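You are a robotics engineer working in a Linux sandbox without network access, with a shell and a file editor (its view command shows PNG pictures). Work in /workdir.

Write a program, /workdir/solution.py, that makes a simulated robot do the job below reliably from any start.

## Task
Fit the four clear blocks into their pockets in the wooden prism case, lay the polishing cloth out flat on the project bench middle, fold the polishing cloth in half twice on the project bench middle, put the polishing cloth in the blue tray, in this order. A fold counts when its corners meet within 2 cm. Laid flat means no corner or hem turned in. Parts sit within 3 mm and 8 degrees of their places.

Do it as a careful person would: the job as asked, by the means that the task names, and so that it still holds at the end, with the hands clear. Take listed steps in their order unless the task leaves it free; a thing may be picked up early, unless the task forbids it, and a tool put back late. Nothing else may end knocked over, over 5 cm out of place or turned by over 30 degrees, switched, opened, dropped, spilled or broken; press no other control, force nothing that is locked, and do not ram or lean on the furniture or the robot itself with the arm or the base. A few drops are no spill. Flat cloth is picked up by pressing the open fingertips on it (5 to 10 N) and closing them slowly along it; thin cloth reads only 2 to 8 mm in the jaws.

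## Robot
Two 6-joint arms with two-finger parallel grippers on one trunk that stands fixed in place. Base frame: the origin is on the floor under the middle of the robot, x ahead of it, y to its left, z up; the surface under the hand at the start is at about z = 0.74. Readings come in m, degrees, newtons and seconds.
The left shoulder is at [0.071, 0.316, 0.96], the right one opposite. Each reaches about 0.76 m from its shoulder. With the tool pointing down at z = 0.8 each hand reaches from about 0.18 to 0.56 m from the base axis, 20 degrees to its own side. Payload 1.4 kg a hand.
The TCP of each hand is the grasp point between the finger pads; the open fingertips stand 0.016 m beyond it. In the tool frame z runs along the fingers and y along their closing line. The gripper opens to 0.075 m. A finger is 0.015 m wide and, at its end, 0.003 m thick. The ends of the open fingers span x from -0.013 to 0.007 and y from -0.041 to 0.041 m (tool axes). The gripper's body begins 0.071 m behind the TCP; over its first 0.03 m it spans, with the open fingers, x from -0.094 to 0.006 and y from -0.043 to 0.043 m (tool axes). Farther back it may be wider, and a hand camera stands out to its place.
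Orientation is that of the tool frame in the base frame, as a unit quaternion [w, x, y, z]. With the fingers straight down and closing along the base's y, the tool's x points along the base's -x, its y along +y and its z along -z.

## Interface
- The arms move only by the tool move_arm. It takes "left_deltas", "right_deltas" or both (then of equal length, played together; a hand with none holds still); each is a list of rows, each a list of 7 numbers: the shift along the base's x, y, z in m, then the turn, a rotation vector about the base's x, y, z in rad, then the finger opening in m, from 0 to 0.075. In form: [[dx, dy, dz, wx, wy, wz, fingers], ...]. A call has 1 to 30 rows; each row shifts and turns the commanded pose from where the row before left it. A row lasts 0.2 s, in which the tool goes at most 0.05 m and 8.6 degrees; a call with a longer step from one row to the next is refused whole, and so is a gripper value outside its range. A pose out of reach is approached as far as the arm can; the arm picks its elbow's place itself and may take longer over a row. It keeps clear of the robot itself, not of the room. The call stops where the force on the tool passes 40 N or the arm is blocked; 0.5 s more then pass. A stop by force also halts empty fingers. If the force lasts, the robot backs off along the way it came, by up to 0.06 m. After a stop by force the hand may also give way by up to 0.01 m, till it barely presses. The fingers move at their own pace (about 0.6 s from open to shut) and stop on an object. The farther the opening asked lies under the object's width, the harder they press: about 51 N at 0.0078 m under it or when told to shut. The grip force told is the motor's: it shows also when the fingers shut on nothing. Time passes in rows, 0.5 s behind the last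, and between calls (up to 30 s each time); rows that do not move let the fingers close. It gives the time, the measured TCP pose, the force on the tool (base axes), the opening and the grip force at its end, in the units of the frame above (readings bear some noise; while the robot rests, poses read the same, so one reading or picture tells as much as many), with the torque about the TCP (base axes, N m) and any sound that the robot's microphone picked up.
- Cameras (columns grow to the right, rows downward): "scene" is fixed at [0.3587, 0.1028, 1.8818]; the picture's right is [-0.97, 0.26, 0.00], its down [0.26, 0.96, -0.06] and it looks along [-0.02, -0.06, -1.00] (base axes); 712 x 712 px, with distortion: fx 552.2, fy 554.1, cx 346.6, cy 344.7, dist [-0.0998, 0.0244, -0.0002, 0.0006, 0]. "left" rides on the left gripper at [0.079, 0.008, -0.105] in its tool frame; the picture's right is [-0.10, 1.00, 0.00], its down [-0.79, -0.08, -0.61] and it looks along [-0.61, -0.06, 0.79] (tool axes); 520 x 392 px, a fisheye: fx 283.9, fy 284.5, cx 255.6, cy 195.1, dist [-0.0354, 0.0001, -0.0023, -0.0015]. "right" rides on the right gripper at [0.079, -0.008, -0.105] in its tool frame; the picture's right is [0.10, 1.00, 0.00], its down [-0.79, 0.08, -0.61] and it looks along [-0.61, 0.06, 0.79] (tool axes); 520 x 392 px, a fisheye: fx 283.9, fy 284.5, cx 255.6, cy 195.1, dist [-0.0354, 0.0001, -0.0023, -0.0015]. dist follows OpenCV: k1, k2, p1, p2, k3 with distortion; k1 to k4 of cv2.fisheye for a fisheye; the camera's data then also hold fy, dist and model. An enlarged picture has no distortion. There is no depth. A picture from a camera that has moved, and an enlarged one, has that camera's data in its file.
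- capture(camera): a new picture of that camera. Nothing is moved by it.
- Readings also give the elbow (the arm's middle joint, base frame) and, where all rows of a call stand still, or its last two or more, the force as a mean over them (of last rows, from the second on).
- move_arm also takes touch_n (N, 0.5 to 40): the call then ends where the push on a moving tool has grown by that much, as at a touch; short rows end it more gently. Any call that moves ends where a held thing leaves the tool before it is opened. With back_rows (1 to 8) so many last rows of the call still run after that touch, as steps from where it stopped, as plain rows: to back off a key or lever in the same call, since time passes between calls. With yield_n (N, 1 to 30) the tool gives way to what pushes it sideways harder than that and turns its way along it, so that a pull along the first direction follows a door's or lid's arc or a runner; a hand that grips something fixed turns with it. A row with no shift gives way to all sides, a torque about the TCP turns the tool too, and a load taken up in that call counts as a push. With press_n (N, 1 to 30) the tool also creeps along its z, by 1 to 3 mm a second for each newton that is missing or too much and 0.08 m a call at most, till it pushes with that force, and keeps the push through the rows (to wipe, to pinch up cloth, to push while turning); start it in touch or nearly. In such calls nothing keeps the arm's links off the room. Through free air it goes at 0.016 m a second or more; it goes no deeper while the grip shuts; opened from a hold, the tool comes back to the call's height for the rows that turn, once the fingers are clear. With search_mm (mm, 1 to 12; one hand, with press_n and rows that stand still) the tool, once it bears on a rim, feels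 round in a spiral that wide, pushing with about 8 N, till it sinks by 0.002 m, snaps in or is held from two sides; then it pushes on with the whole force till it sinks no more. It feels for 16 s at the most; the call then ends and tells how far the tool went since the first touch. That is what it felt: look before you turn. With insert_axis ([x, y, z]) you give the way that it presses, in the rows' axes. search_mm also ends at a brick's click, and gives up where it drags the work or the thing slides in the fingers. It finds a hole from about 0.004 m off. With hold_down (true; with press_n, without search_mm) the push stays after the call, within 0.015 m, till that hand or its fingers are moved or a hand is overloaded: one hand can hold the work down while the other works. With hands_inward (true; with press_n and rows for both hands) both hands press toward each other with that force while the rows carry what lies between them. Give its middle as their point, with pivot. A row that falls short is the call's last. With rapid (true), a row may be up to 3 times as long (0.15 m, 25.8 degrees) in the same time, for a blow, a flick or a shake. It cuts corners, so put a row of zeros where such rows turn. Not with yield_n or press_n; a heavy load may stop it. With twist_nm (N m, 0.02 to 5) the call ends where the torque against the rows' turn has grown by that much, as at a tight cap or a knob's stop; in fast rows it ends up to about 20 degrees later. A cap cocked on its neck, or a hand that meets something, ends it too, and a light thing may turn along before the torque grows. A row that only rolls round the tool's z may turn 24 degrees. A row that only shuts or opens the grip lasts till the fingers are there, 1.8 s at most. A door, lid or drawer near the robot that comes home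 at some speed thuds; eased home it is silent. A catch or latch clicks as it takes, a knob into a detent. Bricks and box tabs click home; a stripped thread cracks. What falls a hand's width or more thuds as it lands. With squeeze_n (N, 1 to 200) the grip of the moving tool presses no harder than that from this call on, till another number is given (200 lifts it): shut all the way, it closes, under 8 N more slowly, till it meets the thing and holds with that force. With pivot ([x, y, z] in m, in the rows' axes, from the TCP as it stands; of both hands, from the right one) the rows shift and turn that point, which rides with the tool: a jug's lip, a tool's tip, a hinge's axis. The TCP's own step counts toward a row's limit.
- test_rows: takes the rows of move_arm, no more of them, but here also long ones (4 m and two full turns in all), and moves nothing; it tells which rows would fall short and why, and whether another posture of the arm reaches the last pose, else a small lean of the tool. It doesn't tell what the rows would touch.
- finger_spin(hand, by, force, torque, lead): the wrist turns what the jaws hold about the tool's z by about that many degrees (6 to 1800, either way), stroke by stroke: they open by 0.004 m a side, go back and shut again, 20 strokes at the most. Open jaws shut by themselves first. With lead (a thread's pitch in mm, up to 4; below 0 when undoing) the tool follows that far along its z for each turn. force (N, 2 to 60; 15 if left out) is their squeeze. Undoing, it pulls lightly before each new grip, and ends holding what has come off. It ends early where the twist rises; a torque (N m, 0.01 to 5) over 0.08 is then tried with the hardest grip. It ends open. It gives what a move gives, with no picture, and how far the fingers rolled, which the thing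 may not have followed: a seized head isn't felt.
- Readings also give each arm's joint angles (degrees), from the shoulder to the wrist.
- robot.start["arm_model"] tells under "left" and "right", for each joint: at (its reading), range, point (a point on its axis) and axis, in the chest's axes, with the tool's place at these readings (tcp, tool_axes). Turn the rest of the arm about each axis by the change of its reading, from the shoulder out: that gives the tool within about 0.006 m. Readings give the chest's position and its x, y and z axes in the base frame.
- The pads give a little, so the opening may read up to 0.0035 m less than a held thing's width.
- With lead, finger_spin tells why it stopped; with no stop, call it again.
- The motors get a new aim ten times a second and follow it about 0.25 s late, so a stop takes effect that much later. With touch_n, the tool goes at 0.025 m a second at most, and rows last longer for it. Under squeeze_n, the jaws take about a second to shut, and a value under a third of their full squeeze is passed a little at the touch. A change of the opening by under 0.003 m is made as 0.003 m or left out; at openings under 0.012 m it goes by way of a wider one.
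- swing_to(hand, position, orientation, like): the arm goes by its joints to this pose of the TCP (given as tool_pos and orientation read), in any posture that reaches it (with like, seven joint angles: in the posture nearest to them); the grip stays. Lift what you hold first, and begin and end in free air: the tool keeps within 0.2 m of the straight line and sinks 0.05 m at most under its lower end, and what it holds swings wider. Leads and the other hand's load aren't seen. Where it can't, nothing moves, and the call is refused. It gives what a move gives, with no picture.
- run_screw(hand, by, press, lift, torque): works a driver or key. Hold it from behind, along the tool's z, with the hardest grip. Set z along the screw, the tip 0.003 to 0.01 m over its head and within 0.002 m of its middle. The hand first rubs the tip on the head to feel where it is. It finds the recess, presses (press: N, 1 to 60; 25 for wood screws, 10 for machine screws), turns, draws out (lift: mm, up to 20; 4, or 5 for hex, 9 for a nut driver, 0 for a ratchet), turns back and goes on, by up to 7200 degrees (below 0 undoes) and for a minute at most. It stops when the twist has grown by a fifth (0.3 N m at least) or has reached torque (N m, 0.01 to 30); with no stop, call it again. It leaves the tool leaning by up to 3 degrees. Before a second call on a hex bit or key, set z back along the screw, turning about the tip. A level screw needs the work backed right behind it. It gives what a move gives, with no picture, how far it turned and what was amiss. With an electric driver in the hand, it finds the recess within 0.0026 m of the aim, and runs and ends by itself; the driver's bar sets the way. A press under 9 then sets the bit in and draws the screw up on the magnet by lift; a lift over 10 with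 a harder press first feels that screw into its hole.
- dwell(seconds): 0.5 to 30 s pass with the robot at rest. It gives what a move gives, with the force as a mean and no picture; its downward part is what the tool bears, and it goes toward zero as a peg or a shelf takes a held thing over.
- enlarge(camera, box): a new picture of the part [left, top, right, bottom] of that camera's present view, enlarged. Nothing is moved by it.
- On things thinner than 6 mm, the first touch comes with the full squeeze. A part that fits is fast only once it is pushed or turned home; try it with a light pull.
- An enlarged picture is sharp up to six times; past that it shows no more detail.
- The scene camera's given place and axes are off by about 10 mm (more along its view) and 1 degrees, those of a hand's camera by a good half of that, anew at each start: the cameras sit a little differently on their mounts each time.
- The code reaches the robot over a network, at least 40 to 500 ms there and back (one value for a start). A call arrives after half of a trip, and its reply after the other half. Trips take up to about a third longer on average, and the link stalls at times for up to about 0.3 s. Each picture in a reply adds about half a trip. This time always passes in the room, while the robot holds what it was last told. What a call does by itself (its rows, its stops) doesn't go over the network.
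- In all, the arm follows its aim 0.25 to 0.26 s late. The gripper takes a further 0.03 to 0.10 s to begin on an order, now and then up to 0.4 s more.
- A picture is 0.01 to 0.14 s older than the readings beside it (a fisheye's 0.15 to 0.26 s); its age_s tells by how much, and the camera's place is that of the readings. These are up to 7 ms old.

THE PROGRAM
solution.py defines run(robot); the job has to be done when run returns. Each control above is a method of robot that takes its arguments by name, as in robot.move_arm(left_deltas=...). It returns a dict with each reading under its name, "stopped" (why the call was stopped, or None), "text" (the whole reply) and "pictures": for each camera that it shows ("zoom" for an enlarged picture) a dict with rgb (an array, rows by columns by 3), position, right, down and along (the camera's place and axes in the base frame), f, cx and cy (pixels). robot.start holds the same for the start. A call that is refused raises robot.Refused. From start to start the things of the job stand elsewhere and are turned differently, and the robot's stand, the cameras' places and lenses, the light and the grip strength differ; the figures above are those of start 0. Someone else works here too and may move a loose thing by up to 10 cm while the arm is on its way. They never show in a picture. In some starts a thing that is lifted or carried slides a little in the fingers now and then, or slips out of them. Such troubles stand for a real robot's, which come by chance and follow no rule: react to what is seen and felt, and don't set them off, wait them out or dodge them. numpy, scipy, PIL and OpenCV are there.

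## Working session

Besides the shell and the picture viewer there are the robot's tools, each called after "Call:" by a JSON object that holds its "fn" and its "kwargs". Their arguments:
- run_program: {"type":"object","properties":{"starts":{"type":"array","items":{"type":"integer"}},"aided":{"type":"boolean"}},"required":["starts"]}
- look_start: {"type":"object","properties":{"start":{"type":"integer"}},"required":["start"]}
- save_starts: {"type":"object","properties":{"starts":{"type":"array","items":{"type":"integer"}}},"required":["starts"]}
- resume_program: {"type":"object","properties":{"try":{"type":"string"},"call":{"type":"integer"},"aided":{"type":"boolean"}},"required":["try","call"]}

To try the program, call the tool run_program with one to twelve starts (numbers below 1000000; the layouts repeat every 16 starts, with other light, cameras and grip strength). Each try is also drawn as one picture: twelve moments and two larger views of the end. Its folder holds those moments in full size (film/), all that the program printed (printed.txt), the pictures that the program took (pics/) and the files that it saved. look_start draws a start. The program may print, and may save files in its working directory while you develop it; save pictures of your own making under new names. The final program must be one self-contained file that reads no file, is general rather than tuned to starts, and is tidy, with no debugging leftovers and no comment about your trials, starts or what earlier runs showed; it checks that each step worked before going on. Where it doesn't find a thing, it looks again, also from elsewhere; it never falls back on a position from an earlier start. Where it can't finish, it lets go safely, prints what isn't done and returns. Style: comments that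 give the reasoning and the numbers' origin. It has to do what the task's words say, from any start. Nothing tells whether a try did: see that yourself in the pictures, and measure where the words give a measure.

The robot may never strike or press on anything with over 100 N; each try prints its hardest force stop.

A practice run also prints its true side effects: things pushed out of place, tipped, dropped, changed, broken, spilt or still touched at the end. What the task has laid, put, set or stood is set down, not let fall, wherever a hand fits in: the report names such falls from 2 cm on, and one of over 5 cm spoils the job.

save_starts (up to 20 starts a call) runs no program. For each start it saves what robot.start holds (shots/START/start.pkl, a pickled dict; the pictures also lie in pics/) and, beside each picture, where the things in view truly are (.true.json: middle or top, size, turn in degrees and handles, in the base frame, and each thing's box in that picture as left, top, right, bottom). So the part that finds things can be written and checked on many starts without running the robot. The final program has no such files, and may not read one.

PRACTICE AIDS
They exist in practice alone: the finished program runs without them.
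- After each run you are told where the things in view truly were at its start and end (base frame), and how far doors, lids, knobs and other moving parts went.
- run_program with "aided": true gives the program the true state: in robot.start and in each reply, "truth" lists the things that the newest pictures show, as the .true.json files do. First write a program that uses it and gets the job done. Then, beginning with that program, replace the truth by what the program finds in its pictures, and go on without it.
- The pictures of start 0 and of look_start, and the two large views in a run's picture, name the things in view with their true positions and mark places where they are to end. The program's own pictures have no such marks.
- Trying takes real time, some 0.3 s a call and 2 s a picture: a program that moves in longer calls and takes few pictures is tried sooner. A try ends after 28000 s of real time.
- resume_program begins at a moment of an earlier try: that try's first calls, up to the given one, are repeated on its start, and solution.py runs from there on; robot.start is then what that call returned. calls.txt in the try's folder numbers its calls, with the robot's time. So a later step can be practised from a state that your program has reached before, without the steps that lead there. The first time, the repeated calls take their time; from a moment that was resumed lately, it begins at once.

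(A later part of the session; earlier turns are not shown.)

```bash
cd /workdir; cat src/cm.py; cat src/calls.py; cat src/dev.py | head -120
```

```text
# cloth montage: python3 cm.py run starts... -> rows of the 'lie' views as maps (x up, y left) with true corners
from rp import *
def lie_image(v,low,high,C=None,G=None,size=0.56,step=0.0012):
    c=(low+high)/2; plan=Plan(v,c-size/2,c+size/2,step,BENCH_Z+0.002); im=np.ascontiguousarray((plan.rgb*plan.seen[...,None]).astype(np.uint8).transpose(1,0,2)[::-1,::-1])
    def px(p): u=(np.asarray(p[:2])-plan.low)/step; return (int(im.shape[1]-1-u[1]),int(im.shape[0]-1-u[0]))
    for i,p in enumerate(C if C is not None else []): cv2.circle(im,px(p),7,(0,255,0),1); cv2.putText(im,str(i),(px(p)[0]+8,px(p)[1]),0,.45,(0,120,0))
    for T in G or []:
        p=apply(T,vec(.003,0,TIP)); cv2.line(im,px(p+T[:3,1]*.015),px(p-T[:3,1]*.015),(0,0,255),2)
    return im
def lies_of(run):
    L,cal,rig,V,tr=replay_cal(run); out=[]
    for n,name,kw,r in L:
        if name=='note:lie': v=V[n]; out.append([v,kw['low'],kw['high'],np.array(v.truth['polishing cloth']['own_corners']) if 'polishing cloth' in v.truth else None,[],kw['tag']+f' #{n}'])
        if name=='note:pair' and out: out[-1][4]=out[-1][4]+list(kw['G'])
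    return out
if __name__=='__main__':
    run=sys.argv[1]; ims=[]; labels=[]; rows=[]
    skip=int(os.environ.get('SKIP',0)); size=int(os.environ.get('SIZE',380))
    for s in sys.argv[2:]: rows.append([(lie_image(*o[:5]),f's{s} {o[5]}') for o in lies_of(f'/workdir/runs/{run}_start{s}')][skip:])
    cols=min(int(os.environ.get('COLS',5)),max(map(len,rows)))
    for r in rows:
        r=r+[(np.zeros((9,9,3),np.uint8),'')]*(-len(r)%cols if not os.environ.get('PACK') else 0); ims+=[a for a,b in r]; labels+=[b for a,b in r]
    tile(ims,cols,size,'/workdir/v/a.png',labels)
import sys; from load import *
L=load(sys.argv[1]); a,b=int(sys.argv[2]),int(sys.argv[3])
np.set_printoptions(precision=3,suppress=True,linewidth=200)
for n,name,kw,d in L:
    if a<=n<=b and not name.startswith('note') and name not in('dwell',):
        side='left' if len(sys.argv)<5 else sys.argv[4]
        s=f"{n} {name} "
        if name=='move_arm': s+=f"rows {len(next(iter(kw.values())))} t {d['t']} pos {d[side+'_tool_pos']} F {d[side+'_force']} op {d[side+'_opening']} q {d[side+'_joint angles']} {d['stopped'] or ''}"
        elif name in('capture','enlarge'): s+=kw['camera']+' '+str([(t['name'][:9],t.get('middle')) for t in d.get('truth',[]) if any(k in t['name'] for k in('case','board','half'))])
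        print(s[:250])

# ---- development only
import pickle as _pk, time as _tm
class Rec:
    """wraps the robot; logs all replies"""
    def __init__(s, robot):
        s.r=robot; s.start=robot.start; s.Refused=robot.Refused; s.n=0; s.f=open('log.pkl','wb'); s.truth={}
        s.keep('start',{},robot.start); s.t0=_tm.time()
    def keep(s,name,kw,r):
        for t in r.get('truth',[]): s.truth[t['name']]=t
        d={k:v for k,v in r.items() if k!='pictures'}
        d['pictures']={c:{a:b for a,b in p.items() if a!='rgb'} for c,p in r.get('pictures',{}).items()}
        _pk.dump((s.n,name,kw,d),s.f); s.f.flush()
    def note(s,_n,**kw):
        _pk.dump((s.n,'note:'+_n,kw,{}),s.f); s.f.flush()
    def __getattr__(s,name):
        f=getattr(s.r,name)
        def g(**kw):
            r=f(**kw); s.n+=1; s.last=r; s.keep(name,kw,r); return r
        return g
np.set_printoptions(precision=4,suppress=True,linewidth=170)
_LOG=[None]
def log(*a):
    if _LOG[0] is None: _LOG[0]=open('log.txt','w')
    print(*a,file=_LOG[0]); _LOG[0].flush()
S6=vec(1e3,1e3,1e3,57.3,57.3,57.3)
def szoom(rig,c,half):
    u=rig.scene.project(vec(*c)); k=half*rig.scene.f[0]/np.linalg.norm(rig.scene.T[:3,3]-vec(*c))
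    return rig.robot.enlarge(camera='scene',box=[int(v) for v in np.clip(np.r_[u-k,u+k],0,711)])
def quick(robot):
    """Rig and Place with a stored calibration (or a new one); also after a resume. -> robot,rig,place,start number"""
    resumed='scene' not in robot.start.get('pictures',{}) or robot.start.get('t',0)>0
    class Shim:
        def __getattr__(s,n): return getattr(robot,n)
    shim=Shim()
    if resumed:
        st=dict(robot.dwell(seconds=0.5)); st['pictures']={c:robot.capture(camera=c)['pictures'][c] for c in ('scene','left','right')}; shim.start=st
    rb=Rec(shim); rig=Rig(rb)
    if resumed:
        for h in rig.hands:
            h.grip=0.0 if h.opening<0.008 else h.opening
            x,y,z,w=Rotation.from_matrix(h.reading[:3,:3]).as_quat(); h.command,h.aim,h.lead=h.reading,h.at,np.zeros(6)
            rig.note(rb.swing_to(hand=h.side,position=h.command[:3,3].tolist(),orientation=[float(v) for v in (w,x,y,z)]))
    place=Place(rig); key=tuple(np.round(rb.start['pictures']['scene']['position'],3).tolist())
    if key in CALS:
        s,hands,scene,corner=CALS[key]
        for h,c in zip(rig.hands,hands):
            q=h.joints(h.aim); h.base,h.offsets,h.mount=[np.array(a) for a in c]; h.aim=h.pose_at(q)
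        rig.scene.T=np.array(scene)
        place.room.front,place.room.left=corner or find_bench_corner(rig.look())
    else:
        s=KEYS.get(key); place.get_ready()
    rb.note('cal',hands=[(h.base,h.offsets,h.mount) for h in rig.hands],scene=rig.scene.T,front=place.room.front,left=place.room.left)
    return rb,rig,place,s
def truth_log(rig,tag,lie=None):
    t=rig.robot.truth.get('polishing cloth')
    extra=''
    if lie is not None:
        q,flaw=lie.quadrangle(); extra=f'share {lie.share:.2f} quad {(side_lengths(q)*1e3).round()} flaw {flaw*1e3:.0f}'
    if t:
        C=np.array(t['own_corners']); D=cdist(C,C)*1e3
        extra+=f" open {t['lies_open']} top {t['top_z']} mid {C.mean(0)[:2].round(3)} d01,23,12,03,02,13 {np.array([D[0,1],D[2,3],D[1,2],D[0,3],D[0,2],D[1,3]]).round()}"
        if tag in('hang','fold1','turned','fold2','tray','shoved','fed'): extra+=f' C {((C-C.mean(0))*1e3).round().astype(int).tolist()}'
    log(rig.robot.n,'==',tag,extra,[h.opening for h in rig.hands] if tag=='hang' else '')
def fold_log(rig,tag,poses):
    rig.robot.capture(camera='right'); C=np.array(rig.robot.truth['polishing cloth']['own_corners']); D=cdist(C,C)*1e3
    P=[fingertip(T) for T in poses.values()]; a=heading(P[1]-P[0]); R=np.array([along(a-math.pi/2),along(a),EZ]); o=(P[0]+P[1])/2*vec(1,1,0)+EZ*BENCH_Z
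    rig.robot.note('fold',tag=tag,P=P,C=C)
    log('   ',rig.robot.n,tag,[h.opening for h in poses],((C-o)@R.T*1e3).round().astype(int).tolist(),np.array([D[0,1],D[2,3],D[1,2],D[0,3],D[0,2],D[1,3]]).round())
```

```bash
cd /workdir/src; python3 calls.py /workdir/runs/069_start16 174 186; sed -n 174,186p ../runs/069_start16/calls.txt | cut -c1-250; ls ../runs/069_start16/pics | sed -n 60,140p | tr '\n' ' '
```

```text
174 move_arm rows 4 t 375.0 pos [0.2639, 0.507, 0.7887] F [0.5, -0.5, 0.9] op 0.0718 q [-54.2, 11.8, 0.0, 143.4, 3.6, 64.5, -43.2] 
176 enlarge left [('wooden pr', None), ('half-roun', None), ('prism boa', None)]
177 move_arm rows 4 t 378.9 pos [0.2645, 0.5062, 0.7667] F [0.1, -0.4, 0.0] op 0.0718 q [-53.8, 17.2, 0.0, 143.6, -0.9, 64.7, -43.7] 
178 move_arm rows 4 t 380.5 pos [0.2673, 0.5134, 0.7531] F [-0.9, 0.6, 0.2] op 0.0718 q [-54.1, 21.4, 0.0, 142.4, -4.1, 64.8, -43.9] 
179 move_arm rows 3 t 382.1 pos [0.2689, 0.5164, 0.7539] F [-0.5, -0.1, 0.6] op 0.0532 q [-54.2, 21.5, 0.0, 142.4, -4.8, 64.9, -44.0] 
180 move_arm rows 26 t 386.4 pos [0.3192, 0.4948, 0.8098] F [-1.5, -1.4, 0.5] op 0.0475 q [-30.9, 32.5, 0.0, 104.0, 48.1, 91.4, -43.2] stopped in row 18 (left hand): the held thing left the tool; the commanded pose is now the measured one
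181 move_arm rows 2 t 387.6 pos [0.3191, 0.4956, 0.8095] F [-0.6, 0.2, -0.2] op 0.0632 q [-31.0, 32.5, 0.0, 104.1, 48.0, 91.3, -43.2] 
182 move_arm rows 7 t 389.8 pos [0.3207, 0.495, 0.9084] F [0.5, -0.7, -1.0] op 0.0632 q [-30.8, 24.5, 0.0, 92.0, 68.2, 91.3, -43.0] 
183 move_arm rows 21 t 394.9 pos [0.132, 0.1059, 0.9817] F [0.5, -0.2, -0.5] op 0.0632 q [70.0, -2.0, 0.0, 106.8, 78.1, 89.4, -3.9] 
184 capture scene [('wooden pr', None), ('half-roun', None)]
185 enlarge scene [('wooden pr', None), ('half-roun', None)]
186 enlarge scene [('wooden pr', None), ('half-roun', None)]
174 375.0 s move_arm
175 376.8 s dwell
176 377.1 s enlarge
177 378.9 s move_arm
178 380.5 s move_arm
179 382.1 s move_arm
180 386.4 s move_arm
181 387.6 s move_arm
182 389.8 s move_arm
183 394.9 s move_arm
184 395.1 s capture
185 395.9 s enlarge
186 396.7 s enlarge
083_scene.png 084_zoom.json 084_zoom.png 085_zoom.json 085_zoom.png 086_zoom.json 086_zoom.png 087_zoom.json 087_zoom.png 088_zoom.json 088_zoom.png 092_zoom.json 092_zoom.png 095_zoom.json 095_zoom.png 100_zoom.json 100_zoom.png 104_zoom.json 104_zoom.png 108_zoom.json 108_zoom.png 111_zoom.json 111_zoom.png 115_zoom.json 115_zoom.png 118_zoom.json 118_zoom.png 123_zoom.json 123_zoom.png 130_zoom.json 130_zoom.png 132_left.json 132_left.png 144_zoom.json 144_zoom.png 152_zoom.json 152_zoom.png 154_left.json 154_left.png 165_zoom.json 165_zoom.png 174_scene.json 174_scene.png 175_zoom.json 175_zoom.png 176_zoom.json 176_zoom.png 177_zoom.json 177_zoom.png 180_zoom.json 180_zoom.png 183_zoom.json 183_zoom.png 188_zoom.json 188_zoom.png 194_zoom.json 194_zoom.png 197_left.json 197_left.png 208_zoom.json 208_zoom.png 217_scene.json 217_scene.png 218_zoom.json 218_zoom.png 219_zoom.json 219_zoom.png 220_scene.json 220_scene.png 221_zoom.json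 221_zoom.png 222_zoom.json 222_zoom.png 223_scene.json 223_scene.png 224_zoom.json 224_zoom.png 225_zoom.json 225_zoom.png 226_scene.json 226_scene.png 
```

```bash
cd /workdir; grep -v "^   *miss" runs/069_start18/log.txt | cut -c1-220 | head -80; echo; grep -v "^   *miss" runs/069_start26/log.txt | cut -c1-220 | head -80
```

```text
find tray [ 0.4158 -0.1549  0.7268] -0.7497061480116072 0.9423076923076923
find tray [ 0.4158 -0.155   0.7267] -0.749107900013129 0.9461538461538461
calibrated 10
find case [0.5365 0.6756 0.7418] -105.75169907450375 0.8853333333333333
find case [0.5365 0.6756 0.7418] -105.74904177635312 0.8826666666666667
calibrated 18
ready 64 201.241219997406
find board [0.3056 0.5415 0.7352] 96.91273409413151 0.7619047619047619
stock ['triangle', 'half-round', 'oblong', 'round'] [array([0.2782, 0.491 , 0.76  ]), array([0.3468, 0.5004, 0.76  ]), array([0.2926, 0.5729, 0.76  ]), array([0.3732, 0.5968, 0.76  ])]
 spot [0.2782 0.491  0.76  ] {'triangle': 0.89, 'half-round': 0.41, 'oblong': 0.33, 'round': 0.17}
 spot [0.3468 0.5004 0.76  ] {'triangle': 0.36, 'half-round': 0.57, 'oblong': 0.9, 'round': 0.32}
 spot [0.2926 0.5729 0.76  ] {'triangle': 0.32, 'half-round': 0.92, 'oblong': 0.43, 'round': 0.34}
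 spot [0.3732 0.5968 0.76  ] {'triangle': 0.18, 'half-round': 0.29, 'oblong': 0.35, 'round': 0.93}
hardest 3.676125698622795
options [('triangle', 7.1, True), ('oblong', 3.4, True), ('half-round', 4.0, False), ('round', 0.3, True)]
99 hover round 0.85 [ 0.8926  0.1937 -0.0641 -0.1428 -0.1163 -1.3233]
101 down [-0.5514  0.0172  1.2692 -0.2659  0.2356  0.1341]
102 gripped 0.0363 0.0373
105 in hand 0.98 [ 0.0561 -0.0281 -0.0463 -1.038   2.0645 -0.03  ]
107 case 0.81 [-0.3828 -0.3301  0.0338  0.      0.0516 -0.0464]
109 low [-2.7989 -3.43   -3.2207 -0.466   0.7507 -0.2361]
110 slid [  1.7984   1.1144 -11.2372  -0.7926   1.1695   0.2909] 0.9
111 in [ 1.6047  1.3113 -0.3688 -0.6128  1.055  -0.028 ] [1.9 2.9 1. ] [0.8713 0.4907 0.    ]
hardest 3.6761256986227995
options [('triangle', 7.0, True), ('oblong', 3.4, True), ('half-round', 4.0, False)]
117 hover oblong 0.96 [-0.1905 -0.5007 -0.1703 -0.8221 -0.3498  0.0318]
119 down [-0.6804 -0.3812  0.0987  0.1709  0.6837  0.1146]
120 gripped 0.0267 0.028
123 in hand 0.88 [ 0.1227  0.2044  1.436   0.5028 -0.2871 -0.2994]
125 case 0.84 [ 0.1682  1.3165 -0.4409  0.0728 -0.0587  0.1294]
127 low [ 1.0437 -0.254   0.3224 -0.4038  0.5859 -0.3134]
128 slid [-0.9561 -5.0502 -3.7412 -0.0932  0.8913  0.2358] 0.0
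129 in [-1.1725 -3.9564  0.511  -0.6556  0.9786 -0.2179] [-1.9 -3.   1.4] [ 0.4927 -0.8702  0.    ]
hardest 3.6761256986227995
options [('triangle', 7.2, True), ('half-round', 4.1, False)]
135 hover half-round 0.87 [-0.7332  0.4359 -0.0086 -0.1647 -0.1622  0.2651]
137 down [-0.0934 -0.7265  0.0469 -0.1652  0.2876 -0.1288]
138 gripped 0.0267 0.028
find case [0.531  0.6718 0.7401] -104.83279555957658 0.9233449477351916
stock ['half-round'] [array([0.2999, 0.5882, 0.76  ])]
 spot [0.2999 0.5882 0.76  ] {'half-round': 0.96}
hardest 3.1095970880858377
options [('triangle', 6.2, False), ('half-round', 2.9, True)]
157 hover half-round 0.83 [ 0.7697  0.2756 -0.0144  0.1749  0.5123  0.0269]
159 down [ 0.2766 -0.6897  0.3409 -0.3559  0.2124  0.1333]
160 gripped 0.0267 0.028
163 in hand 0.88 [ 0.0997  0.2578  1.675   0.7837  1.3909 -0.1987]
165 case 0.87 [ 0.4131 -0.2059  0.6615  0.084  -0.0159  0.0497]
167 low [ 1.9523  1.5119  1.9638 -0.1719  0.0488  0.1502]
168 slid [-3.8377  1.5757 -9.0834 -1.2305  0.1752 -0.3482] 0.0
169 in [-2.851   0.8886 -0.9435 -0.1471  0.5838 -0.0083] [2.4 1.  4.4] [-0.5033  0.8641  0.    ]
hardest 3.1232024934077125
options [('triangle', 6.1, False)]
175 hover triangle 0.83 [-0.3003 -0.068  -0.079  -0.6887  0.2753  0.0849]
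177 down [-0.3064  0.2964  0.9893 -0.1486  0.5283  0.079 ]
178 gripped 0.0438 0.045
find case [0.5288 0.672  0.7399] -105.26758226943262 0.9061224489795918
stock ['triangle'] [array([0.3215, 0.5473, 0.76  ])]
 spot [0.3215 0.5473 0.76  ] {'triangle': 0.9}
hardest 2.9765830374128215
options [('triangle', 4.9, True)]
195 hover triangle 0.66 [-0.0293 -0.4739 -0.1086 -0.3597  0.2783  1.6858]
197 down [ 1.4365  1.5     1.528  -0.2775  0.0006 -0.1235]
198 gripped 0.0435 0.045
202 in hand 0.38 [ 0.0293 -0.0623  0.3513  0.4336  0.0977 -0.2731]
204 case 0.72 [ 0.7924  0.3207  0.5295 -0.0126 -0.0475 -0.2166]
206 low [ 2.2283  0.7143  2.4521 -0.2821  0.0734 -0.1849]
207 slid [ -5.5941  -4.516  -10.874   -0.0114   0.3335   0.1321] 0.0
208 in [-6.9057 -3.4636 -0.1773 -0.8359  1.067   0.4248] [-2.  -2.4  3. ] [-0.7131 -0.7011  0.    ]
  inspect case 1.0 [-11.3096  -9.8587  -0.1074   0.086    0.0176  -0.2954]
  inspect case 0.65 [-1.326   2.1246  1.2763  1.7392  0.6284  0.4528]
  inspect triangle 0.47 [-0.1116  0.1167  0.217   0.0694  0.0274 -0.2985]
  inspect half-round 0.98 [ 0.0864 -0.2949  0.4129 -0.8709 -0.1643  1.4211]
  inspect oblong 0.77 [-0.1885  0.0646 -1.5017  0.4947 -0.2224 -1.3204]
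  inspect round 1.0 [ 0.1519  0.1077 -0.2287 -1.2427  0.1221  0.3898]
stock ['triangle'] [array([0.556 , 0.6923, 0.76  ])]
 spot [0.556  0.6923 0.76  ] {'triangle': 0.85}
hardest 2.3134908676939268
options [('triangle', 4.2, True)]
231 hover triangle 0.32 [-1.0874  0.3152 -0.0164  0.4207 -0.2255  0.8561]

find tray [ 0.4403 -0.2129  0.7526] -2.4625806487865867 0.9307692307692308
find tray [ 0.4403 -0.2129  0.7526] 87.52679939197716 0.9307692307692308
calibrated 10
find case [0.575  0.4454 0.7386] -100.30140381632806 0.9621621621621622
find case [0.575  0.4455 0.7384] -100.2967275523313 0.9594594594594594
calibrated 18
ready 64 214.83496737480164
find board [0.3728 0.4417 0.7317] 89.88071045214456 0.8154761904761905
stock ['triangle', 'half-round', 'oblong', 'round'] [array([0.2727, 0.471 , 0.76  ]), array([0.3405, 0.397 , 0.76  ]), array([0.3612, 0.4887, 0.76  ]), array([0.4417, 0.5447, 0.76  ])]
 spot [0.2727 0.471  0.76  ] {'triangle': 0.32, 'half-round': 0.84, 'oblong': 0.44, 'round': 0.29}
 spot [0.3405 0.397  0.76  ] {'triangle': 0.86, 'half-round': 0.36, 'oblong': 0.25, 'round': 0.21}
 spot [0.3612 0.4887 0.76  ] {'triangle': 0.23, 'half-round': 0.31, 'oblong': 0.33, 'round': 0.91}
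 spot [0.4417 0.5447 0.76  ] {'triangle': 0.36, 'half-round': 0.36, 'oblong': 0.78, 'round': 0.36}
hardest 1.552496731026305
options [('half-round', 11.6, False), ('triangle', 1.3, True), ('round', 0.0, True), ('oblong', 0.5, True)]
100 hover round 0.96 [ 0.4127 -0.5995  0.0505 -0.1259 -0.1475 -2.5437]
102 down [-1.1218  0.265  -1.2752 -0.3455  0.3055 -0.2642]
103 gripped 0.0363 0.0373
106 in hand 0.87 [-0.2247  0.171  -0.918   1.2153  2.0793 -0.0558]
108 case 0.91 [-0.5373 -0.315   0.1004 -0.1015 -0.0156  0.0595]
110 low [-1.4501  0.257  -1.5446 -0.3265  0.5812 -0.2865]
111 slid [  1.0795   0.1198 -11.2715  -0.7566   1.811   -0.3155] 1.9
112 in [ 1.0854 -0.0062 -0.7024 -0.7628  1.0556 -0.2712] [ 1.2 -0.2  1.5] [0.977  0.2132 0.    ]
hardest 1.5136079345487992
options [('half-round', 10.7, False), ('triangle', 1.3, True), ('oblong', 0.5, True)]
118 hover oblong 0.81 [ 0.131  -0.2618  0.2134  0.5606 -0.0509 -0.1994]
120 down [-0.1621 -0.5081 -0.0758 -0.1991  0.0844 -0.0933]
121 gripped 0.0273 0.028
stock ['oblong'] [array([0.5441, 0.4975, 0.76  ])]
 spot [0.5441 0.4975 0.76  ] {'oblong': 0.63}
hardest 1.5136079345487992
options [('half-round', 10.7, False), ('triangle', 1.3, True)]
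137 hover triangle 0.87 [ 0.8433  0.5152 -0.1093 -0.0911 -0.0629 -0.033 ]
139 down [ 0.6326 -0.1586 -0.5262 -0.1123  0.6636 -0.0371]
140 gripped 0.0437 0.045
144 in hand 0.68 [ 0.4259 -0.2454  0.7573 -0.3392 -0.1867  0.7624]
146 case 0.71 [ 1.9959  0.6813  0.3408 -0.0213 -0.1304 -0.0972]
148 low [ 0.9127  0.1559  4.5815 -0.124   0.0285 -0.0792]
149 slid [ -3.8494  -2.9073 -10.3056   0.4352   0.0647   0.3784] 0.0
150 in [-4.8548 -3.0869 -0.2051 -0.4492  0.724   0.1706] [-3.5 -0.8  3. ] [-0.6466 -0.7628  0.    ]
hardest 1.706301601273719
options [('half-round', 10.8, False)]
156 hover half-round 0.56 [-1.7485 -0.8013  0.0082  0.0466  0.7711  0.0935]
158 down [ 1.6648  0.3736  2.0307  0.031   0.1277 -0.0031]
159 gripped 0.0538 0.056
find case [0.5707 0.445  0.7432] -100.5119756023927 0.8664383561643836
stock ['half-round'] [array([0.3545, 0.493 , 0.76  ])]
 spot [0.3545 0.493  0.76  ] {'half-round': 0.94}
hardest 1.1664
options [('half-round', 2.8, True)]
176 hover half-round 0.79 [-1.2022 -1.2549  0.1025 -0.2384  0.2447  1.3301]
178 down [-0.2865 -0.2607  0.1317 -0.1343  0.0233  0.012 ]
179 gripped 0.0265 0.028
stock ['half-round'] [array([0.4187, 0.5123, 0.76  ])]
 spot [0.4187 0.5123 0.76  ] {'half-round': 0.89}
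hardest 1.1664
options [('half-round', 2.8, True)]
195 hover half-round 0.83 [-1.3956 -0.8866  0.112  -0.2513  0.357   1.0501]
197 down [ 0.4609 -0.1023  0.1538  0.1501 -0.0787  0.1863]
198 gripped 0.0269 0.028
202 in hand 0.52 [-1.0936 -2.6459  5.1911  8.5629  0.6218  1.385 ]
204 case 0.81 [-0.0814  0.8734 -0.0831 -0.0582  0.0076 -0.1363]
206 low [-1.1009 -0.6842  1.0673 -0.0825  0.6271 -0.0951]
207 slid [-2.0662  1.3429 -6.8932 -0.6875  0.3818 -0.2896] 0.7
208 in [-1.3949  1.9285  3.6526 -0.0602  0.724  -0.0908] [-3.4  0.4  2.4] [-0.5643  0.8256  0.    ]
209 rocked [ 3.0504  3.0916  4.2333  0.3332 -0.2928 -0.2091] [2.8 0.  2.5]
212 in hand 0.6 [ 0.2215 -0.7895 -1.2581 -2.4828 -1.4332  0.4961]
214 case 0.86 [-0.6085 -0.513   0.3151 -0.0684  0.0229 -1.085 ]
216 low [ 2.1516 -0.0195  4.6951 -0.0437 -0.1968  0.0058]
217 slid [ -6.4011  -3.3786 -11.6452  -0.0211   0.0942  -0.1663] 0.0
218 in [-7.1377 -3.4458  0.7818  0.1683  0.8313 -0.3353] [-3.3  0.2  2.8] [-0.8361 -0.5485  0.    ]
hardest 0.12960000000000027
options []
find case [0.5647 0.4418 0.7433] 76.55302338052512 0.7848605577689243
stock ['oblong'] [array([0.5893, 0.3935, 0.76  ])]
 spot [0.5893 0.3935 0.76  ] {'oblong': 0.2}
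hardest 0.4296000000000003
options []
stock ['oblong'] [array([0.5894, 0.3935, 0.76  ])]
 spot [0.5894 0.3935 0.76  ] {'oblong': 0.25}
```

```bash
cd /workdir; cat src/h_setup.py src/e_room.py
```

```text
# ---------------------------------------------------------------------------
# Getting to know the place
# ---------------------------------------------------------------------------

CASE = CaseShape()
CLOTH_RED = 0.21      # the cloth's redness is 0.43 over the bench's, the sheen on its folds' 0.25, the board's 0.13
THING_NAMES = {CASE: "case", TRAY: "tray", BOARD: "board"}


def blobs_in(mask, least, step):
    """The mask's separate parts of at least this area (m2), the largest first."""
    labels, count = ndimage.label(mask)
    areas = np.bincount(labels.ravel())[1:] * step ** 2
    return [labels == i + 1 for i in np.argsort(-areas) if areas[i] >= least]


def hull_of(points):
    """The anticlockwise convex outline of level points, without its finest corners."""
    hull = cv2.convexHull(np.asarray(points[:, :2], np.float32))
    return cv2.approxPolyDP(hull, 0.002, True)[:, 0].astype(float)


class Place:
    """The robot at its bench: travel through free air, and what the scene camera tells."""

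    def __init__(self, rig):
        self.rig = rig
        front, left = find_bench_corner(rig.scene)
        self.room = Room(front, left - 0.04)        # before calibration the wall may be 4 cm nearer

    def travel(self, hand, T, grip=None):
        """Takes a hand to T through free air; says whether it got there."""
        way = free_way(self.room, hand, hand.aim, T)
        return self.rig.play({hand: way}, None if grip is None else {hand: grip}) is None

    def park(self, board_in_view=False):
        """Takes both hands to their resting poses, the right one first if the left is to turn inward."""
        goals = {hand: resting_pose(hand, board_in_view and hand is self.rig.left) for hand in self.rig.hands[::-1]}
        for attempt in range(3):
            ways = {hand: free_way(self.room, hand, hand.aim, T) for hand, T in goals.items()
                    if np.linalg.norm(gap(hand.aim, T)[:3]) > 0.03}
            if attempt or board_in_view:
                for hand, way in ways.items():
                    self.rig.play({hand: way})
            elif ways:
                self.rig.play(ways)

    def let_go_safely(self):
        """Sets down whatever a hand still holds, and opens it."""
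        for hand in self.rig.hands:
            if hand.squeeze > 5 and hand.opening > 0.0007:
                self.rig.move(hand, raised(hand.aim, BENCH_Z + TIP + 0.004 - hand.aim[2, 3]), touch_n=6)
                self.rig.set_grip(hand, hand.opening + 0.015, rows=3)
                self.rig.move(hand, raised(hand.aim, 0.07))

    def bench_map(self, view, z=BENCH_Z + 0.02):
        """The bench within the arms' reach, as a map, with its log colours less the bare bench's."""
        room = self.room
        plan = Plan(view, (room.front - 0.04, room.left - 1.2), (room.front + 0.66, room.left), 0.002, z)
        logs = np.log(cv2.GaussianBlur(plan.rgb, (0, 0), 1) + 8)
        plan.bare = np.median(logs[plan.seen & (plan.xy[..., 0] > room.front + 0.03)], 0)
        plan.logs = logs - plan.bare
        return plan

    def find(self, shape, view=None):
        """The case, tray or board by the scene camera: its pose and an enlarged view, or None."""
        view, room = view or self.rig.look(), self.room
        yaws = np.arange(0, {CASE: 360, TRAY: 90, BOARD: 180}[shape], 6) * DEG
        roughs = search_for(view, shape, (room.front - 0.08, room.left - 1.25), (room.front + 0.66, room.left + 0.04), yaws)
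        T = max((fit_shape(shape, rough, [view], (0.01, 0.006, 0.004), LEVEL) for rough in roughs[:3]), key=lambda fit: fit[1])[0]
        zoom = self.rig.look(None, ball(T[:3, 3], shape.radius + 0.025))
        T, share = sight(zoom, shape, T, 0.02)
        log('find', THING_NAMES[shape], T[:3, 3], yaw_of(T) / DEG, share)
        return (T, zoom) if share > 0.4 else None

    def enter(self, shape, T):
        """Notes where the case, tray or board stands."""
        T = level_pose(*T[:2, 3], BENCH_Z, yaw_of(T))
        self.room.things[THING_NAMES[shape]] = (CASE.box if shape is CASE else shape, T)
        return T

    def pose_of(self, shape):
        return self.room.things[THING_NAMES[shape]][1]

    def study(self, shape, visits):
        """Sightings of a thing for the calibration; `visits` lists (hand, how many views, from how far).
        They are taken again if the thing was moved meanwhile."""
        found = self.find(shape) or self.find(shape)
        for _ in range(3):
            if not found:
                break
            T, view = found
            sightings = [(None, view, shape, inverse(view.T) @ T)]
            T = self.enter(shape, T)
            for hand, count, distances in visits:
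                poses = viewpoints_round(self.room, hand, T[:3, 3], distances)
                for outlook in spread_out(hand, poses, count) if poses else []:
                    self.travel(hand, outlook)
                    view = self.rig.look(hand)
                    seen, share = sight(view, shape, T, 0.06)
                    if share > 0.6:
                        sightings.append((hand, view, shape, inverse(view.T) @ seen))
                self.park()
            found = self.find(shape)
            if found and np.linalg.norm((found[0] - T)[:2, 3]) < 0.003:
                return sightings
        raise Trouble(f"the {THING_NAMES[shape]} can't be made out")

    def get_ready(self):
        rig, sightings = self.rig, []
        self.park()
        for shape, visits in ((TRAY, [(rig.right, 6, (0.3, 0.38)), (rig.left, 3, (0.32, 0.42))]),
                              (CASE, [(rig.left, 7, (0.24, 0.3))])):
            sightings += self.study(shape, visits)
            things = {shape: self.pose_of(shape) for _, _, shape, _ in sightings}
            calibrate(rig, things, sightings)
            log('calibrated', len(sightings))
            for thing, T in things.items():
                self.enter(thing, T)
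            self.room.front, self.room.left = find_bench_corner(rig.look())
        rig.robot.note('cal',hands=[(h.base,h.offsets,h.mount) for h in rig.hands],scene=rig.scene.T,front=self.room.front,left=self.room.left,things={n:T for n,(p,T) in self.room.things.items()})

    def survey(self):
        """With the arms out of the way, notes all that stands on the bench. Gives the bench's map."""
        self.park(board_in_view=True)
        view, things = self.rig.look(), self.room.things
        for shape, name in THING_NAMES.items():
            if name in things and fit_shape(shape, things[name][1], [view], (0.003,), LEVEL * 1e-4)[1] > 0.55:
                continue        # it is where it was
            found = self.find(shape, view)
            if found:
                self.enter(shape, found[0])
        plan = self.bench_map(view)
        red, green, blue = plan.logs.transpose(2, 0, 1)
        plan.taken = plan.covered(apply(self.pose_of(TRAY), at_height(widened(TRAY.outline, 0.006), 0)))
        case = plan.covered(apply(self.pose_of(CASE), at_height(widened(CASE.box.outline, 0.006), 0)))
        x, y = (plan.xy - (self.room.front, self.room.left)).transpose(2, 0, 1)
        grey = ndimage.binary_closing(red < -0.22, iterations=3)
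        # The cloth is far redder than the bench, and the shirt beside the wall far bluer.
        # The grey tub stands in the far right corner, and goes on where the shelves hide it.
        for name, mask, height, onward in (("cloth", red - green > CLOTH_RED, 0.075, 0), ("shirt", blue - red > 0.55, 0.09, 0),
                                           ("tub", grey & (abs(x - 0.41) < 0.08) & (abs(y + 0.97) < 0.17), 0.13, 0.15)):
            things.pop(name, None)
            for blob in blobs_in(ndimage.binary_opening(mask & ~plan.taken & ~case, iterations=2), 0.001, plan.step)[:1]:
                outline = hull_of(np.r_[plan.xy[blob], plan.xy[blob] + (onward, 0)])
                things[name] = Prism(outline - outline.mean(0), 0, height), level_pose(*outline.mean(0), BENCH_Z, 0)
                plan.taken |= ndimage.binary_dilation(plan.covered(outline), iterations=5)
        return plan


# ---------------------------------------------------------------------------
# Keeping clear of the room
# ---------------------------------------------------------------------------

class Room:
    """The bench, the wall at its left end, and what stands on the bench, as prisms by name."""

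    def __init__(self, front, left):
        self.front, self.left = front, left
        self.things = {}

    def clearance(self, points, ignore=(), bench=True):
        """How far the nearest of the points stays from all that (3 cm counts as far)."""
        shelf = np.maximum(self.front + 0.48 - points[:, 0], BENCH_Z + 0.51 - points[:, 2]).min()
        least = min(0.03, shelf, self.left - 0.01 - points[:, 1].max(), points[:, 2].min() - BENCH_Z if bench else 1)
        low, high = points.min(0) - 0.03, points.max(0) + 0.03
        for name, (prism, T) in self.things.items():
            if name not in ignore and np.all(np.abs(T[:2, 3] - (low + high)[:2] / 2) < (high - low)[:2] / 2 + prism.radius):
                least = min(least, prism.distance(apply(inverse(T), points)).min())
        return least

    def within(self, name, point):
        """How far a point lies inside a thing's outline, seen from above (below 0: outside)."""
        if name not in self.things:
            return -1.0
        prism, T = self.things[name]
        return -outside_by(prism.outline, apply(inverse(T), point))

    def body_clearance(self, hand, T):
        """The same for the hand's body and camera, and for the wrist, which is 9 cm thick."""
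        frames = link_frames(hand.joints(T))
        wrist = np.array([apply(frames[2], JOINT_POINTS[3]), apply(frames[3], JOINT_POINTS[4])]) * vec(1, hand.sign, 1)
        return self.clearance(np.r_[apply(T, HAND_BODY), wrist + 0.045 * EY, wrist - 0.045 * EZ])

    def in_free_air(self, T):
        """Whether the whole hand is a hand's width over the bench, and off the wall."""
        points = apply(T, np.concatenate([HAND_BODY] + fingers_at(OPEN)))
        return points[:, 2].min() > BENCH_Z + 0.095 and points[:, 1].max() < self.left - 0.04


def resting_pose(hand, inward=False):
    """Close to the trunk, where the arm hides nothing in the bench's middle and is out of the other's
    way. Turned inward, the left arm uncovers the board too."""
    side = -hand.sign if inward else hand.sign
    return pose(tool_axes(side * (75 if side < 0 else 55) * DEG), (0.13, hand.shoulder[1] + side * 0.21, 0.98))


def drawn_in(hand, T):
    """T brought up to the height of free travel and, if far out, nearer to the shoulder."""
    out = (T[:3, 3] - hand.shoulder) * vec(1, 1, 0)
    return pose(tool_axes(heading(out), 10 * DEG), hand.shoulder + unit(out) * np.clip(np.linalg.norm(out), 0.28, 0.4) - 0.03 * EZ)


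def free_way(room, hand, A, B):
    """A way through free air from A to B: direct if that is clear, else by way of high poses near the shoulder."""
    def margins(poses):
        points = np.concatenate([apply(T, HAND_BODY) for T in poses])
        return vec(min(points[:, 2].min() - BENCH_Z - 0.105, 0), min(room.left - 0.037 - points[:, 1].max(), 0),
                   min(room.clearance(apply(T, HAND_OUTLINE), room.things.keys() - {"tub"}, bench=False) for T in poses))

    for stops in ([B], [drawn_in(hand, A), B], [drawn_in(hand, B), B], [pose(tool_axes(-20 * DEG), hand.shoulder + vec(0.28, -0.08, 0)), B]):
        way = []
        for T in stops:
            way += sweep(hand, way[-1] if way else A, T)
        if np.all(margins(way) > margins([A, B]) - vec(0.01, 0.003, 0.005)):
            break
    return eased(A, way)


def viewpoints_round(room, hand, target, distances):
    """Tool poses in free air from which the hand's camera sees the target."""
    poses = []
    for facing in heading(target - hand.shoulder) + np.arange(-100, 101, 25) * DEG:
        for lean in vec(-35, -15, 5, 25) * DEG:
            for roll in vec(-15, 0, 15) * DEG:
                for distance in distances:
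                    T = viewpoint(hand, target, distance, tool_axes(facing, lean) @ turn(EX * roll))
                    if room.in_free_air(T) and hand.reaches(T, margin=5 * DEG):
                        poses.append(T)
    return poses
```

```bash
cd /workdir; cat src/c_fit.py
```

```text
# ---------------------------------------------------------------------------
# Rigid things: their shapes, and fitting these to the edges in pictures.
# Sizes were measured in enlarged pictures of the things.
# ---------------------------------------------------------------------------

def arc(radius, first, last, pieces):
    angles = np.linspace(first, last, pieces + 1) * DEG
    return radius * np.c_[np.cos(angles), np.sin(angles)]


def rectangle(length, width):
    return np.array([[1, 1], [-1, 1], [-1, -1], [1, -1]]) * vec(length, width) / 2


def sides_of(polygon):
    """Unit directions and outward normals of an anticlockwise polygon's sides."""
    ways = np.roll(polygon, -1, 0) - polygon
    ways = ways / np.linalg.norm(ways, axis=1, keepdims=True)
    return ways, np.c_[ways[:, 1], -ways[:, 0]]


def outside_by(polygon, points):
    """How far points lie beyond the sides of a convex polygon (below 0: inside)."""
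    normals = sides_of(polygon)[1]
    return (np.asarray(points)[..., :2] @ normals.T - (polygon * normals).sum(1)).max(-1)


def widened(polygon, by):
    normals = sides_of(polygon)[1]
    before = np.roll(normals, 1, 0)
    return polygon + by * (normals + before) / (1 + (normals * before).sum(1, keepdims=True))


def at_height(points, z):
    return np.c_[points, np.broadcast_to(z, len(points))]


def round_the_rim(polygon, spacing):
    """Points along a polygon's sides, with each one's side direction and outward normal (3D)."""
    lengths = np.linalg.norm(np.roll(polygon, -1, 0) - polygon, axis=1)
    counts = np.maximum(1, (lengths / spacing).astype(int))
    side = np.repeat(np.arange(len(polygon)), counts)
    share = np.concatenate([(np.arange(n) + 0.5) / n for n in counts])
    ways, normals = sides_of(polygon)
    return (polygon[side] + ways[side] * (share * lengths[side])[:, None],
            at_height(ways[side], 0), at_height(normals[side], 0))


def warmth(rgb):
    """Red against blue: high on wood and bench, low on foam and tray."""
    return (rgb[..., 0] - rgb[..., 2]) / (rgb.sum(-1) + 30)


def lack_of_tint(rgb):
    """Red against green: the clear blocks lower it on bench, wood and foam alike."""
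    return 2 * (rgb[..., 0] - rgb[..., 1]) / (rgb.sum(-1) + 30)


def darkness(rgb):
    return -0.15 * np.log(rgb.sum(-1) + 30)


class Prism:
    """An upright convex prism. Like every shape here, it tells by `edges` where a camera at `eye`
    sees its colour end: points, the edge's direction there, and the way in which its `cue` rises."""

    def __init__(self, outline, bottom, top, spacing=0.01, taper=0.0, cue=warmth):
        self.outline, self.bottom, self.top, self.cue = outline, bottom, top, cue
        self.corners = np.r_[at_height(outline, bottom), at_height(outline, top)]
        self.radius = np.linalg.norm(outline, axis=1).max()
        self.normals = sides_of(outline)[1]
        self.reaches = (outline * self.normals).sum(1)
        # The wire frame: points on all edges, the edge's direction, and the normals of its two faces.
        points, ways, normals = round_the_rim(outline, spacing)
        walls, up = normals - EZ * taper / (top - bottom), np.tile(EZ, (len(points), 1))
        parts = [(at_height(points, top), ways, walls, up),
                 (at_height(points, bottom) - taper * normals, ways, walls, -up)]
        sides = at_height(self.normals, 0)
        for z in np.arange(bottom + spacing / 2, top, spacing):
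            parts.append((at_height(outline, z), np.tile(EZ, (len(outline), 1)), sides, np.roll(sides, 1, 0)))
        self.wire = [np.concatenate(column) for column in zip(*parts)]

    def edges(self, eye):
        points, ways, first, second = self.wire
        on_outline = ((eye - points) * first).sum(1) * ((eye - points) * second).sum(1) < 0
        return points[on_outline], ways[on_outline], (first + second)[on_outline]

    def distance(self, points):
        """About how far points of the prism's own frame lie outside it."""
        z = points[..., 2]
        return np.maximum((points[..., :2] @ self.normals.T - self.reaches).max(-1), np.maximum(z - self.top, self.bottom - z))


BLOCK_HEIGHT, BOARD_HEIGHT = 0.026, 0.012
OUTLINES = {                  # about each block's centre of mass
    "triangle": arc(0.052 / math.sqrt(3), 90, 330, 2),
    "half-round": arc(0.028, 0, 180, 12) - vec(0, 0.012),
    "oblong": rectangle(0.056, 0.028),
    "round": arc(0.019, 0, 337.5, 15),
}


def block_shape(name, spacing=0.002):
    """A block as it shows in pictures: its pale edges make it look a little small."""
    outline = widened(OUTLINES[name], 0 if name == "oblong" else -0.00025)
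    return Prism(outline, 0.0004 - BLOCK_HEIGHT / 2, BLOCK_HEIGHT / 2 - 0.0004, spacing, cue=lack_of_tint)


BLOCKS = {name: block_shape(name) for name in OUTLINES}
SYMMETRY = {"triangle": 3, "half-round": 1, "oblong": 2, "round": 16}


class CaseShape:
    """The prism case: a wooden frame round dark foam, with four pale-floored pockets."""
    FLOOR, FOAM, FRAME = 0.008, 0.019, 0.021
    POCKETS = {"triangle": vec(-0.042, 0.030), "half-round": vec(0.042, 0.036),
               "oblong": vec(-0.042, -0.036), "round": vec(0.042, -0.034)}

    def __init__(self):
        self.box = Prism(rectangle(0.176, 0.146), 0, self.FRAME, 0.01)
        self.radius, self.cue = self.box.radius, warmth
        self.foam = rectangle(0.164, 0.134)
        self.holes = {name: widened(OUTLINES[name], 0.001) + middle for name, middle in self.POCKETS.items()}
        self.rims = {name: round_the_rim(hole, 0.003) for name, hole in self.holes.items()}
        self.frame_rim = round_the_rim(self.foam, 0.003)
        self.filled = set()

    def edges(self, eye):
        points, ways, normals = self.frame_rim
        parts = [(at_height(points, self.FRAME), ways, normals)]
        for name in self.holes.keys() - self.filled:
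            # The floor shows between the near rim and the foot of the far wall.
            points, ways, normals = self.rims[name]
            wall_seen = ((eye[:2] - points) * normals[:, :2]).sum(1) < 0
            z, other = np.where(wall_seen, self.FLOOR, self.FOAM), np.where(wall_seen, self.FOAM, self.FLOOR)
            sight = points + (eye[:2] - points) * ((other - z) / (eye[2] - z))[:, None]
            keep = outside_by(self.holes[name], sight - 0.002 * normals[:, :2]) < -0.001
            parts.append((at_height(points, z)[keep], ways[keep], -normals[keep]))
        return [np.concatenate(column) for column in zip(*parts)]

    def patches(self):
        """Polygons and their brightness, seen from above against a bench of brightness 1."""
        return [(self.box.outline, 0.6), (self.foam, 0.0)] + [(hole, 0.7) for hole in self.holes.values()]


TRAY_SIDE, TRAY_HEIGHT = 0.259, 0.025
TRAY = Prism(np.concatenate([arc(0.01, 90 * i, 90 * i + 90, 3) + corner
                             for i, corner in enumerate(rectangle(TRAY_SIDE - 0.02, TRAY_SIDE - 0.02))]),
             0, TRAY_HEIGHT, 0.004, taper=0.002)
BOARD = Prism(rectangle(0.18, 0.145), 0, BOARD_HEIGHT, 0.004, cue=lambda rgb: -warmth(rgb))


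def edge_hits(view, shape, T, reach, shift):
    """Looks across each of the shape's edges, `reach` pixels either way, for the step in its cue.
    Gives the model points, the search directions, the pixels hit, and how many were looked for."""
    points, ways, outward = shape.edges(apply(inverse(T), view.T[:3, 3]))
    pixels = view.project(apply(T, points))
    tangents = view.project(apply(T, points + 1e-3 * ways)) - pixels
    normals = np.c_[-tangents[:, 1], tangents[:, 0]] / (np.linalg.norm(tangents, axis=1, keepdims=True) + 1e-9)
    normals *= np.sign((normals * (view.project(apply(T, points + 1e-3 * outward)) - pixels)).sum(1))[:, None]
    pixels = pixels + shift
    shown = view.shows(pixels, 5) & ~view.hidden(pixels)
    points, pixels, normals = points[shown], pixels[shown], normals[shown]
    if not len(points):
        return points, normals, pixels, 0
    steps = np.arange(-reach - 3, reach + 3.01, 0.5)
    lines = pixels[:, None] + normals[:, None] * steps[:, None]
    beside = np.c_[-normals[:, 1], normals[:, 0]][:, None]
    colours = sum(sample(view.rgb, lines + k * beside).astype(float) for k in (-1.5, 0, 1.5)) / 3
    rise = 2 * ndimage.gaussian_filter1d(shape.cue(colours), 2, axis=1, order=1)
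    peak = 6 + (rise * np.exp(-0.5 * (steps / reach) ** 2))[:, 6:-6].argmax(1)
    # Blur mixes light, not pixel values, so the exact place is taken in linear light.
    change = np.linalg.norm(ndimage.gaussian_filter1d(colours ** 2.2, 2, axis=1, order=1), axis=2)
    exact = (change * (np.abs(np.arange(len(steps)) - peak[:, None]) <= 4)).argmax(1).clip(1, len(steps) - 2)
    row = np.arange(len(points))
    a, b, c = (change[row, exact + k] for k in (-1, 0, 1))
    good = (rise[row, peak] > 0.005) & (b >= a) & (b >= c)
    hits = pixels + normals * (steps[exact] + 0.25 * (a - c) / np.minimum(a - 2 * b + c, -1e-6))[:, None]
    return points[good], normals[good], hits[good], len(points)


LEVEL = vec(1, 1, 1e-5, 1e-5, 1e-5, 1)      # spreads for a thing that can only slide on the bench
FREE = np.ones(6)


def fit_shape(shape, T, views, reaches, spreads=FREE, axes=np.eye(3)):
    """Moves the shape from T onto the edges in the views, searching ever less far (`reaches`, in m).
    `spreads` tell how far it may stray from T, along and about `axes`.
    Returns the pose and the share of its edges that were found within 0.4 mm or a pixel."""
    start, count = T, len(views)
    scales = [view.f[0] / np.linalg.norm(view.T[:3, 3] - T[:3, 3]) for view in views]
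    # Calibration leaves the views about 0.7 mm at odds, so each of several may shift by that much.
    slack = np.repeat(scales, 2) * (0.0007 if count > 1 else 1e-7)
    stiffness = linalg.block_diag(np.kron(np.eye(2), axes.T) / spreads[:, None], np.diag(1 / slack))
    shifts = np.zeros((count, 2))
    for reach in reaches:
        found = [edge_hits(view, shape, T, max(2, round(reach * scale)), shift)
                 for view, scale, shift in zip(views, scales, shifts)]
        for _ in range(4):
            rows, misses, close = [stiffness], [stiffness @ np.r_[gap(start, T), shifts.ravel()]], 0
            for i, (view, scale, (points, normals, hits, _)) in enumerate(zip(views, scales, found)):
                world = apply(T, points)
                pixels = view.project(world)
                miss = ((pixels + shifts[i] - hits) * normals).sum(1)
                slope = np.stack([((view.project(world + 1e-5 * e) - pixels) * normals).sum(1) for e in np.eye(3)], 1) / 1e-5
                # Cauchy weights; neighbouring points err together, so each counts as good to 2 px.
                weight = 0.5 / np.sqrt(1 + (miss / max(0.5, reach * scale / 5)) ** 2)
                rows.append(np.c_[slope, np.cross(world - T[:3, 3], slope), np.kron(np.eye(count)[i], normals)] * weight[:, None])
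                misses.append(miss * weight)
                close += (np.abs(miss) < max(1.0, 0.0004 * scale)).sum()
            step = np.linalg.lstsq(np.concatenate(rows), -np.concatenate(misses), rcond=None)[0]
            T, shifts = nudged(T, step), shifts + step[6:].reshape(-1, 2)
    return T, close / max(30, sum(sought for *_, sought in found))


class Plan:
    """A view laid out as a map of the level plane at height z: x runs to the right, y down."""

    def __init__(self, view, low, high, step, z=BENCH_Z):
        self.low, self.step, self.z = vec(*low[:2]), step, z
        self.xy = np.stack(np.meshgrid(np.arange(low[0], high[0], step), np.arange(low[1], high[1], step)), -1)
        pixels = view.project(np.dstack([self.xy, np.full(self.xy.shape[:2], z)]))
        self.rgb = sample(view.rgb, pixels).astype(np.float32)
        self.seen = view.shows(pixels) & ~view.hidden(pixels)

    def place(self, cells):
        return self.low + np.asarray(cells, float) * self.step

    def covered(self, polygon):
        mask = np.zeros(self.seen.shape, np.uint8)
        cv2.fillPoly(mask, [np.round((polygon[:, :2] - self.low) / self.step * 16).astype(np.int32)], 1, shift=4)
        return mask > 0

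    def match(self, image, patches, yaws, scales=(1.0,)):
        """Where a pattern of patches fits the image best: (score, middle, yaw, scale) for each yaw
        and scale, the best first."""
        half = int((np.linalg.norm(patches[0][0], axis=1).max() * max(scales) + 0.005) / self.step)
        image = cv2.copyMakeBorder(np.where(self.seen, image, np.median(image[self.seen])).astype(np.float32),
                                   half, half, half, half, cv2.BORDER_REPLICATE)
        results = []
        for yaw in yaws:
            for scale in scales:
                pattern = np.ones((2 * half + 1, 2 * half + 1), np.float32)
                for polygon, value in patches:
                    cells = polygon @ turn(EZ * yaw)[:2, :2].T * scale / self.step + half
                    cv2.fillPoly(pattern, [np.round(cells * 16).astype(np.int32)], value, shift=4)
                _, score, _, cell = cv2.minMaxLoc(cv2.matchTemplate(image, pattern, cv2.TM_CCOEFF_NORMED))
                results.append((score, self.place(cell), yaw, scale))
        return sorted(results, key=lambda result: -result[0])


def yaw_of(T):
    return heading(T[:3, 0])


def search_for(view, shape, low, high, yaws, scales=(1.0,)):
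    """Rough poses of the case or the tray within a part of the bench, the likeliest first."""
    plan = Plan(view, low, high, 0.003, BENCH_Z + 0.02)
    if plan.seen.mean() < 0.05:
        return []
    if shape is TRAY:
        # The cloth, far warmer than all else, may lie in it: that counts neither as tray nor as bench.
        image, patches = np.where(warmth(plan.rgb) > 0.28, -0.06, np.clip(warmth(plan.rgb), -0.2, 0.02)), [(TRAY.outline, 0.0)]
    elif shape is BOARD:    # warmer than the bench, but not as warm as the cloth
        image, patches = np.clip(np.abs(warmth(plan.rgb) - 0.21), 0.03, 0.12), [(BOARD.outline, 0.0)]
    else:
        image, patches = np.log(plan.rgb[..., 0] + 20), shape.patches()
    eye, poses = view.T[:3, 3], []
    for _, middle, yaw, scale in plan.match(image, patches, yaws, scales):
        x, y, z = eye + (vec(*middle, plan.z) - eye) / scale
        poses.append(level_pose(x, y, z - 0.02, yaw))
    return poses


def find_bench_corner(view):
    """(x of the bench's front edge, y of its left end, at the wall). The bench is square to the
    robot, redder than the green wall, and lighter and warmer than the floor."""
    plan = Plan(view, (0.0, -0.1), (0.7, 1.1), 0.003)
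    x, y = plan.xy[0, :, 0], plan.xy[:, 0, 1]
    red, green, blue = np.log(plan.rgb + 8).transpose(2, 0, 1)
    middle = plan.seen & (plan.xy[..., 0] > 0.3) & (plan.xy[..., 1] < 0.6)

    def rise(cue, depth, strip, axis):
        """The cue's slope across a strip. Things on the bench are outvoted, or cut off at its own value."""
        cue = np.clip(cue - np.median(cue[middle]), -depth, 0)
        profile = np.percentile(np.compress(strip, np.where(plan.seen, cue, -depth), axis), 70, axis)
        return ndimage.gaussian_filter1d(profile, 2, order=1)

    left = y[np.argmin(rise(red - green, 0.12, (x > 0.28) & (x < 0.6), 1) * (y > 0.55))]
    front = x[np.argmax(rise(3 * red - 2 * blue, 0.8, y < left - 0.02, 0) * (x > 0.1) * (x < 0.45))]
    return front, left
```

```bash
cd /workdir; tail -25 runs/069_start18/printed.txt | cut -c1-300; echo; tail -12 runs/069_start26/printed.txt | cut -c1-300; ls runs/069_start18/pics | grep png | sed -n 60,90p | tr '\n' ' '; ls runs/069_start18/film runs/069_start16/film
```

```text
Stopped, as these blocks aren't in their pockets: triangle. Not done: fit the blocks into the case; lay out the cloth and fold it twice; put the cloth in the tray.

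Stopped, as these blocks aren't in their pockets: oblong. Not done: fit the blocks into the case; lay out the cloth and fold it twice; put the cloth in the tray.
216_scene.png 217_zoom.png 218_zoom.png 221_zoom.png 224_zoom.png 229_zoom.png 236_zoom.png 238_left.png 248_zoom.png 252_zoom.png 255_scene.png 256_zoom.png 260_zoom.png 263_zoom.png 267_zoom.png 273_scene.png 274_zoom.png 278_zoom.png 281_zoom.png 285_zoom.png 291_scene.png 292_zoom.png 296_zoom.png 299_zoom.png 303_zoom.png 309_scene.png 310_zoom.png 314_zoom.png 317_zoom.png 321_zoom.png 327_scene.png runs/069_start16/film:
00_0s.png
01_31s.png
02_57s.png
03_89s.png
04_129s.png
05_181s.png
06_239s.png
07_335s.png
08_400s.png
09_446s.png
10_451s.png
11_463s.png

runs/069_start18/film:
00_0s.png
01_42s.png
02_78s.png
03_120s.png
04_198s.png
05_279s.png
06_410s.png
07_499s.png
08_571s.png
09_643s.png
10_678s.png
11_778s.png
```

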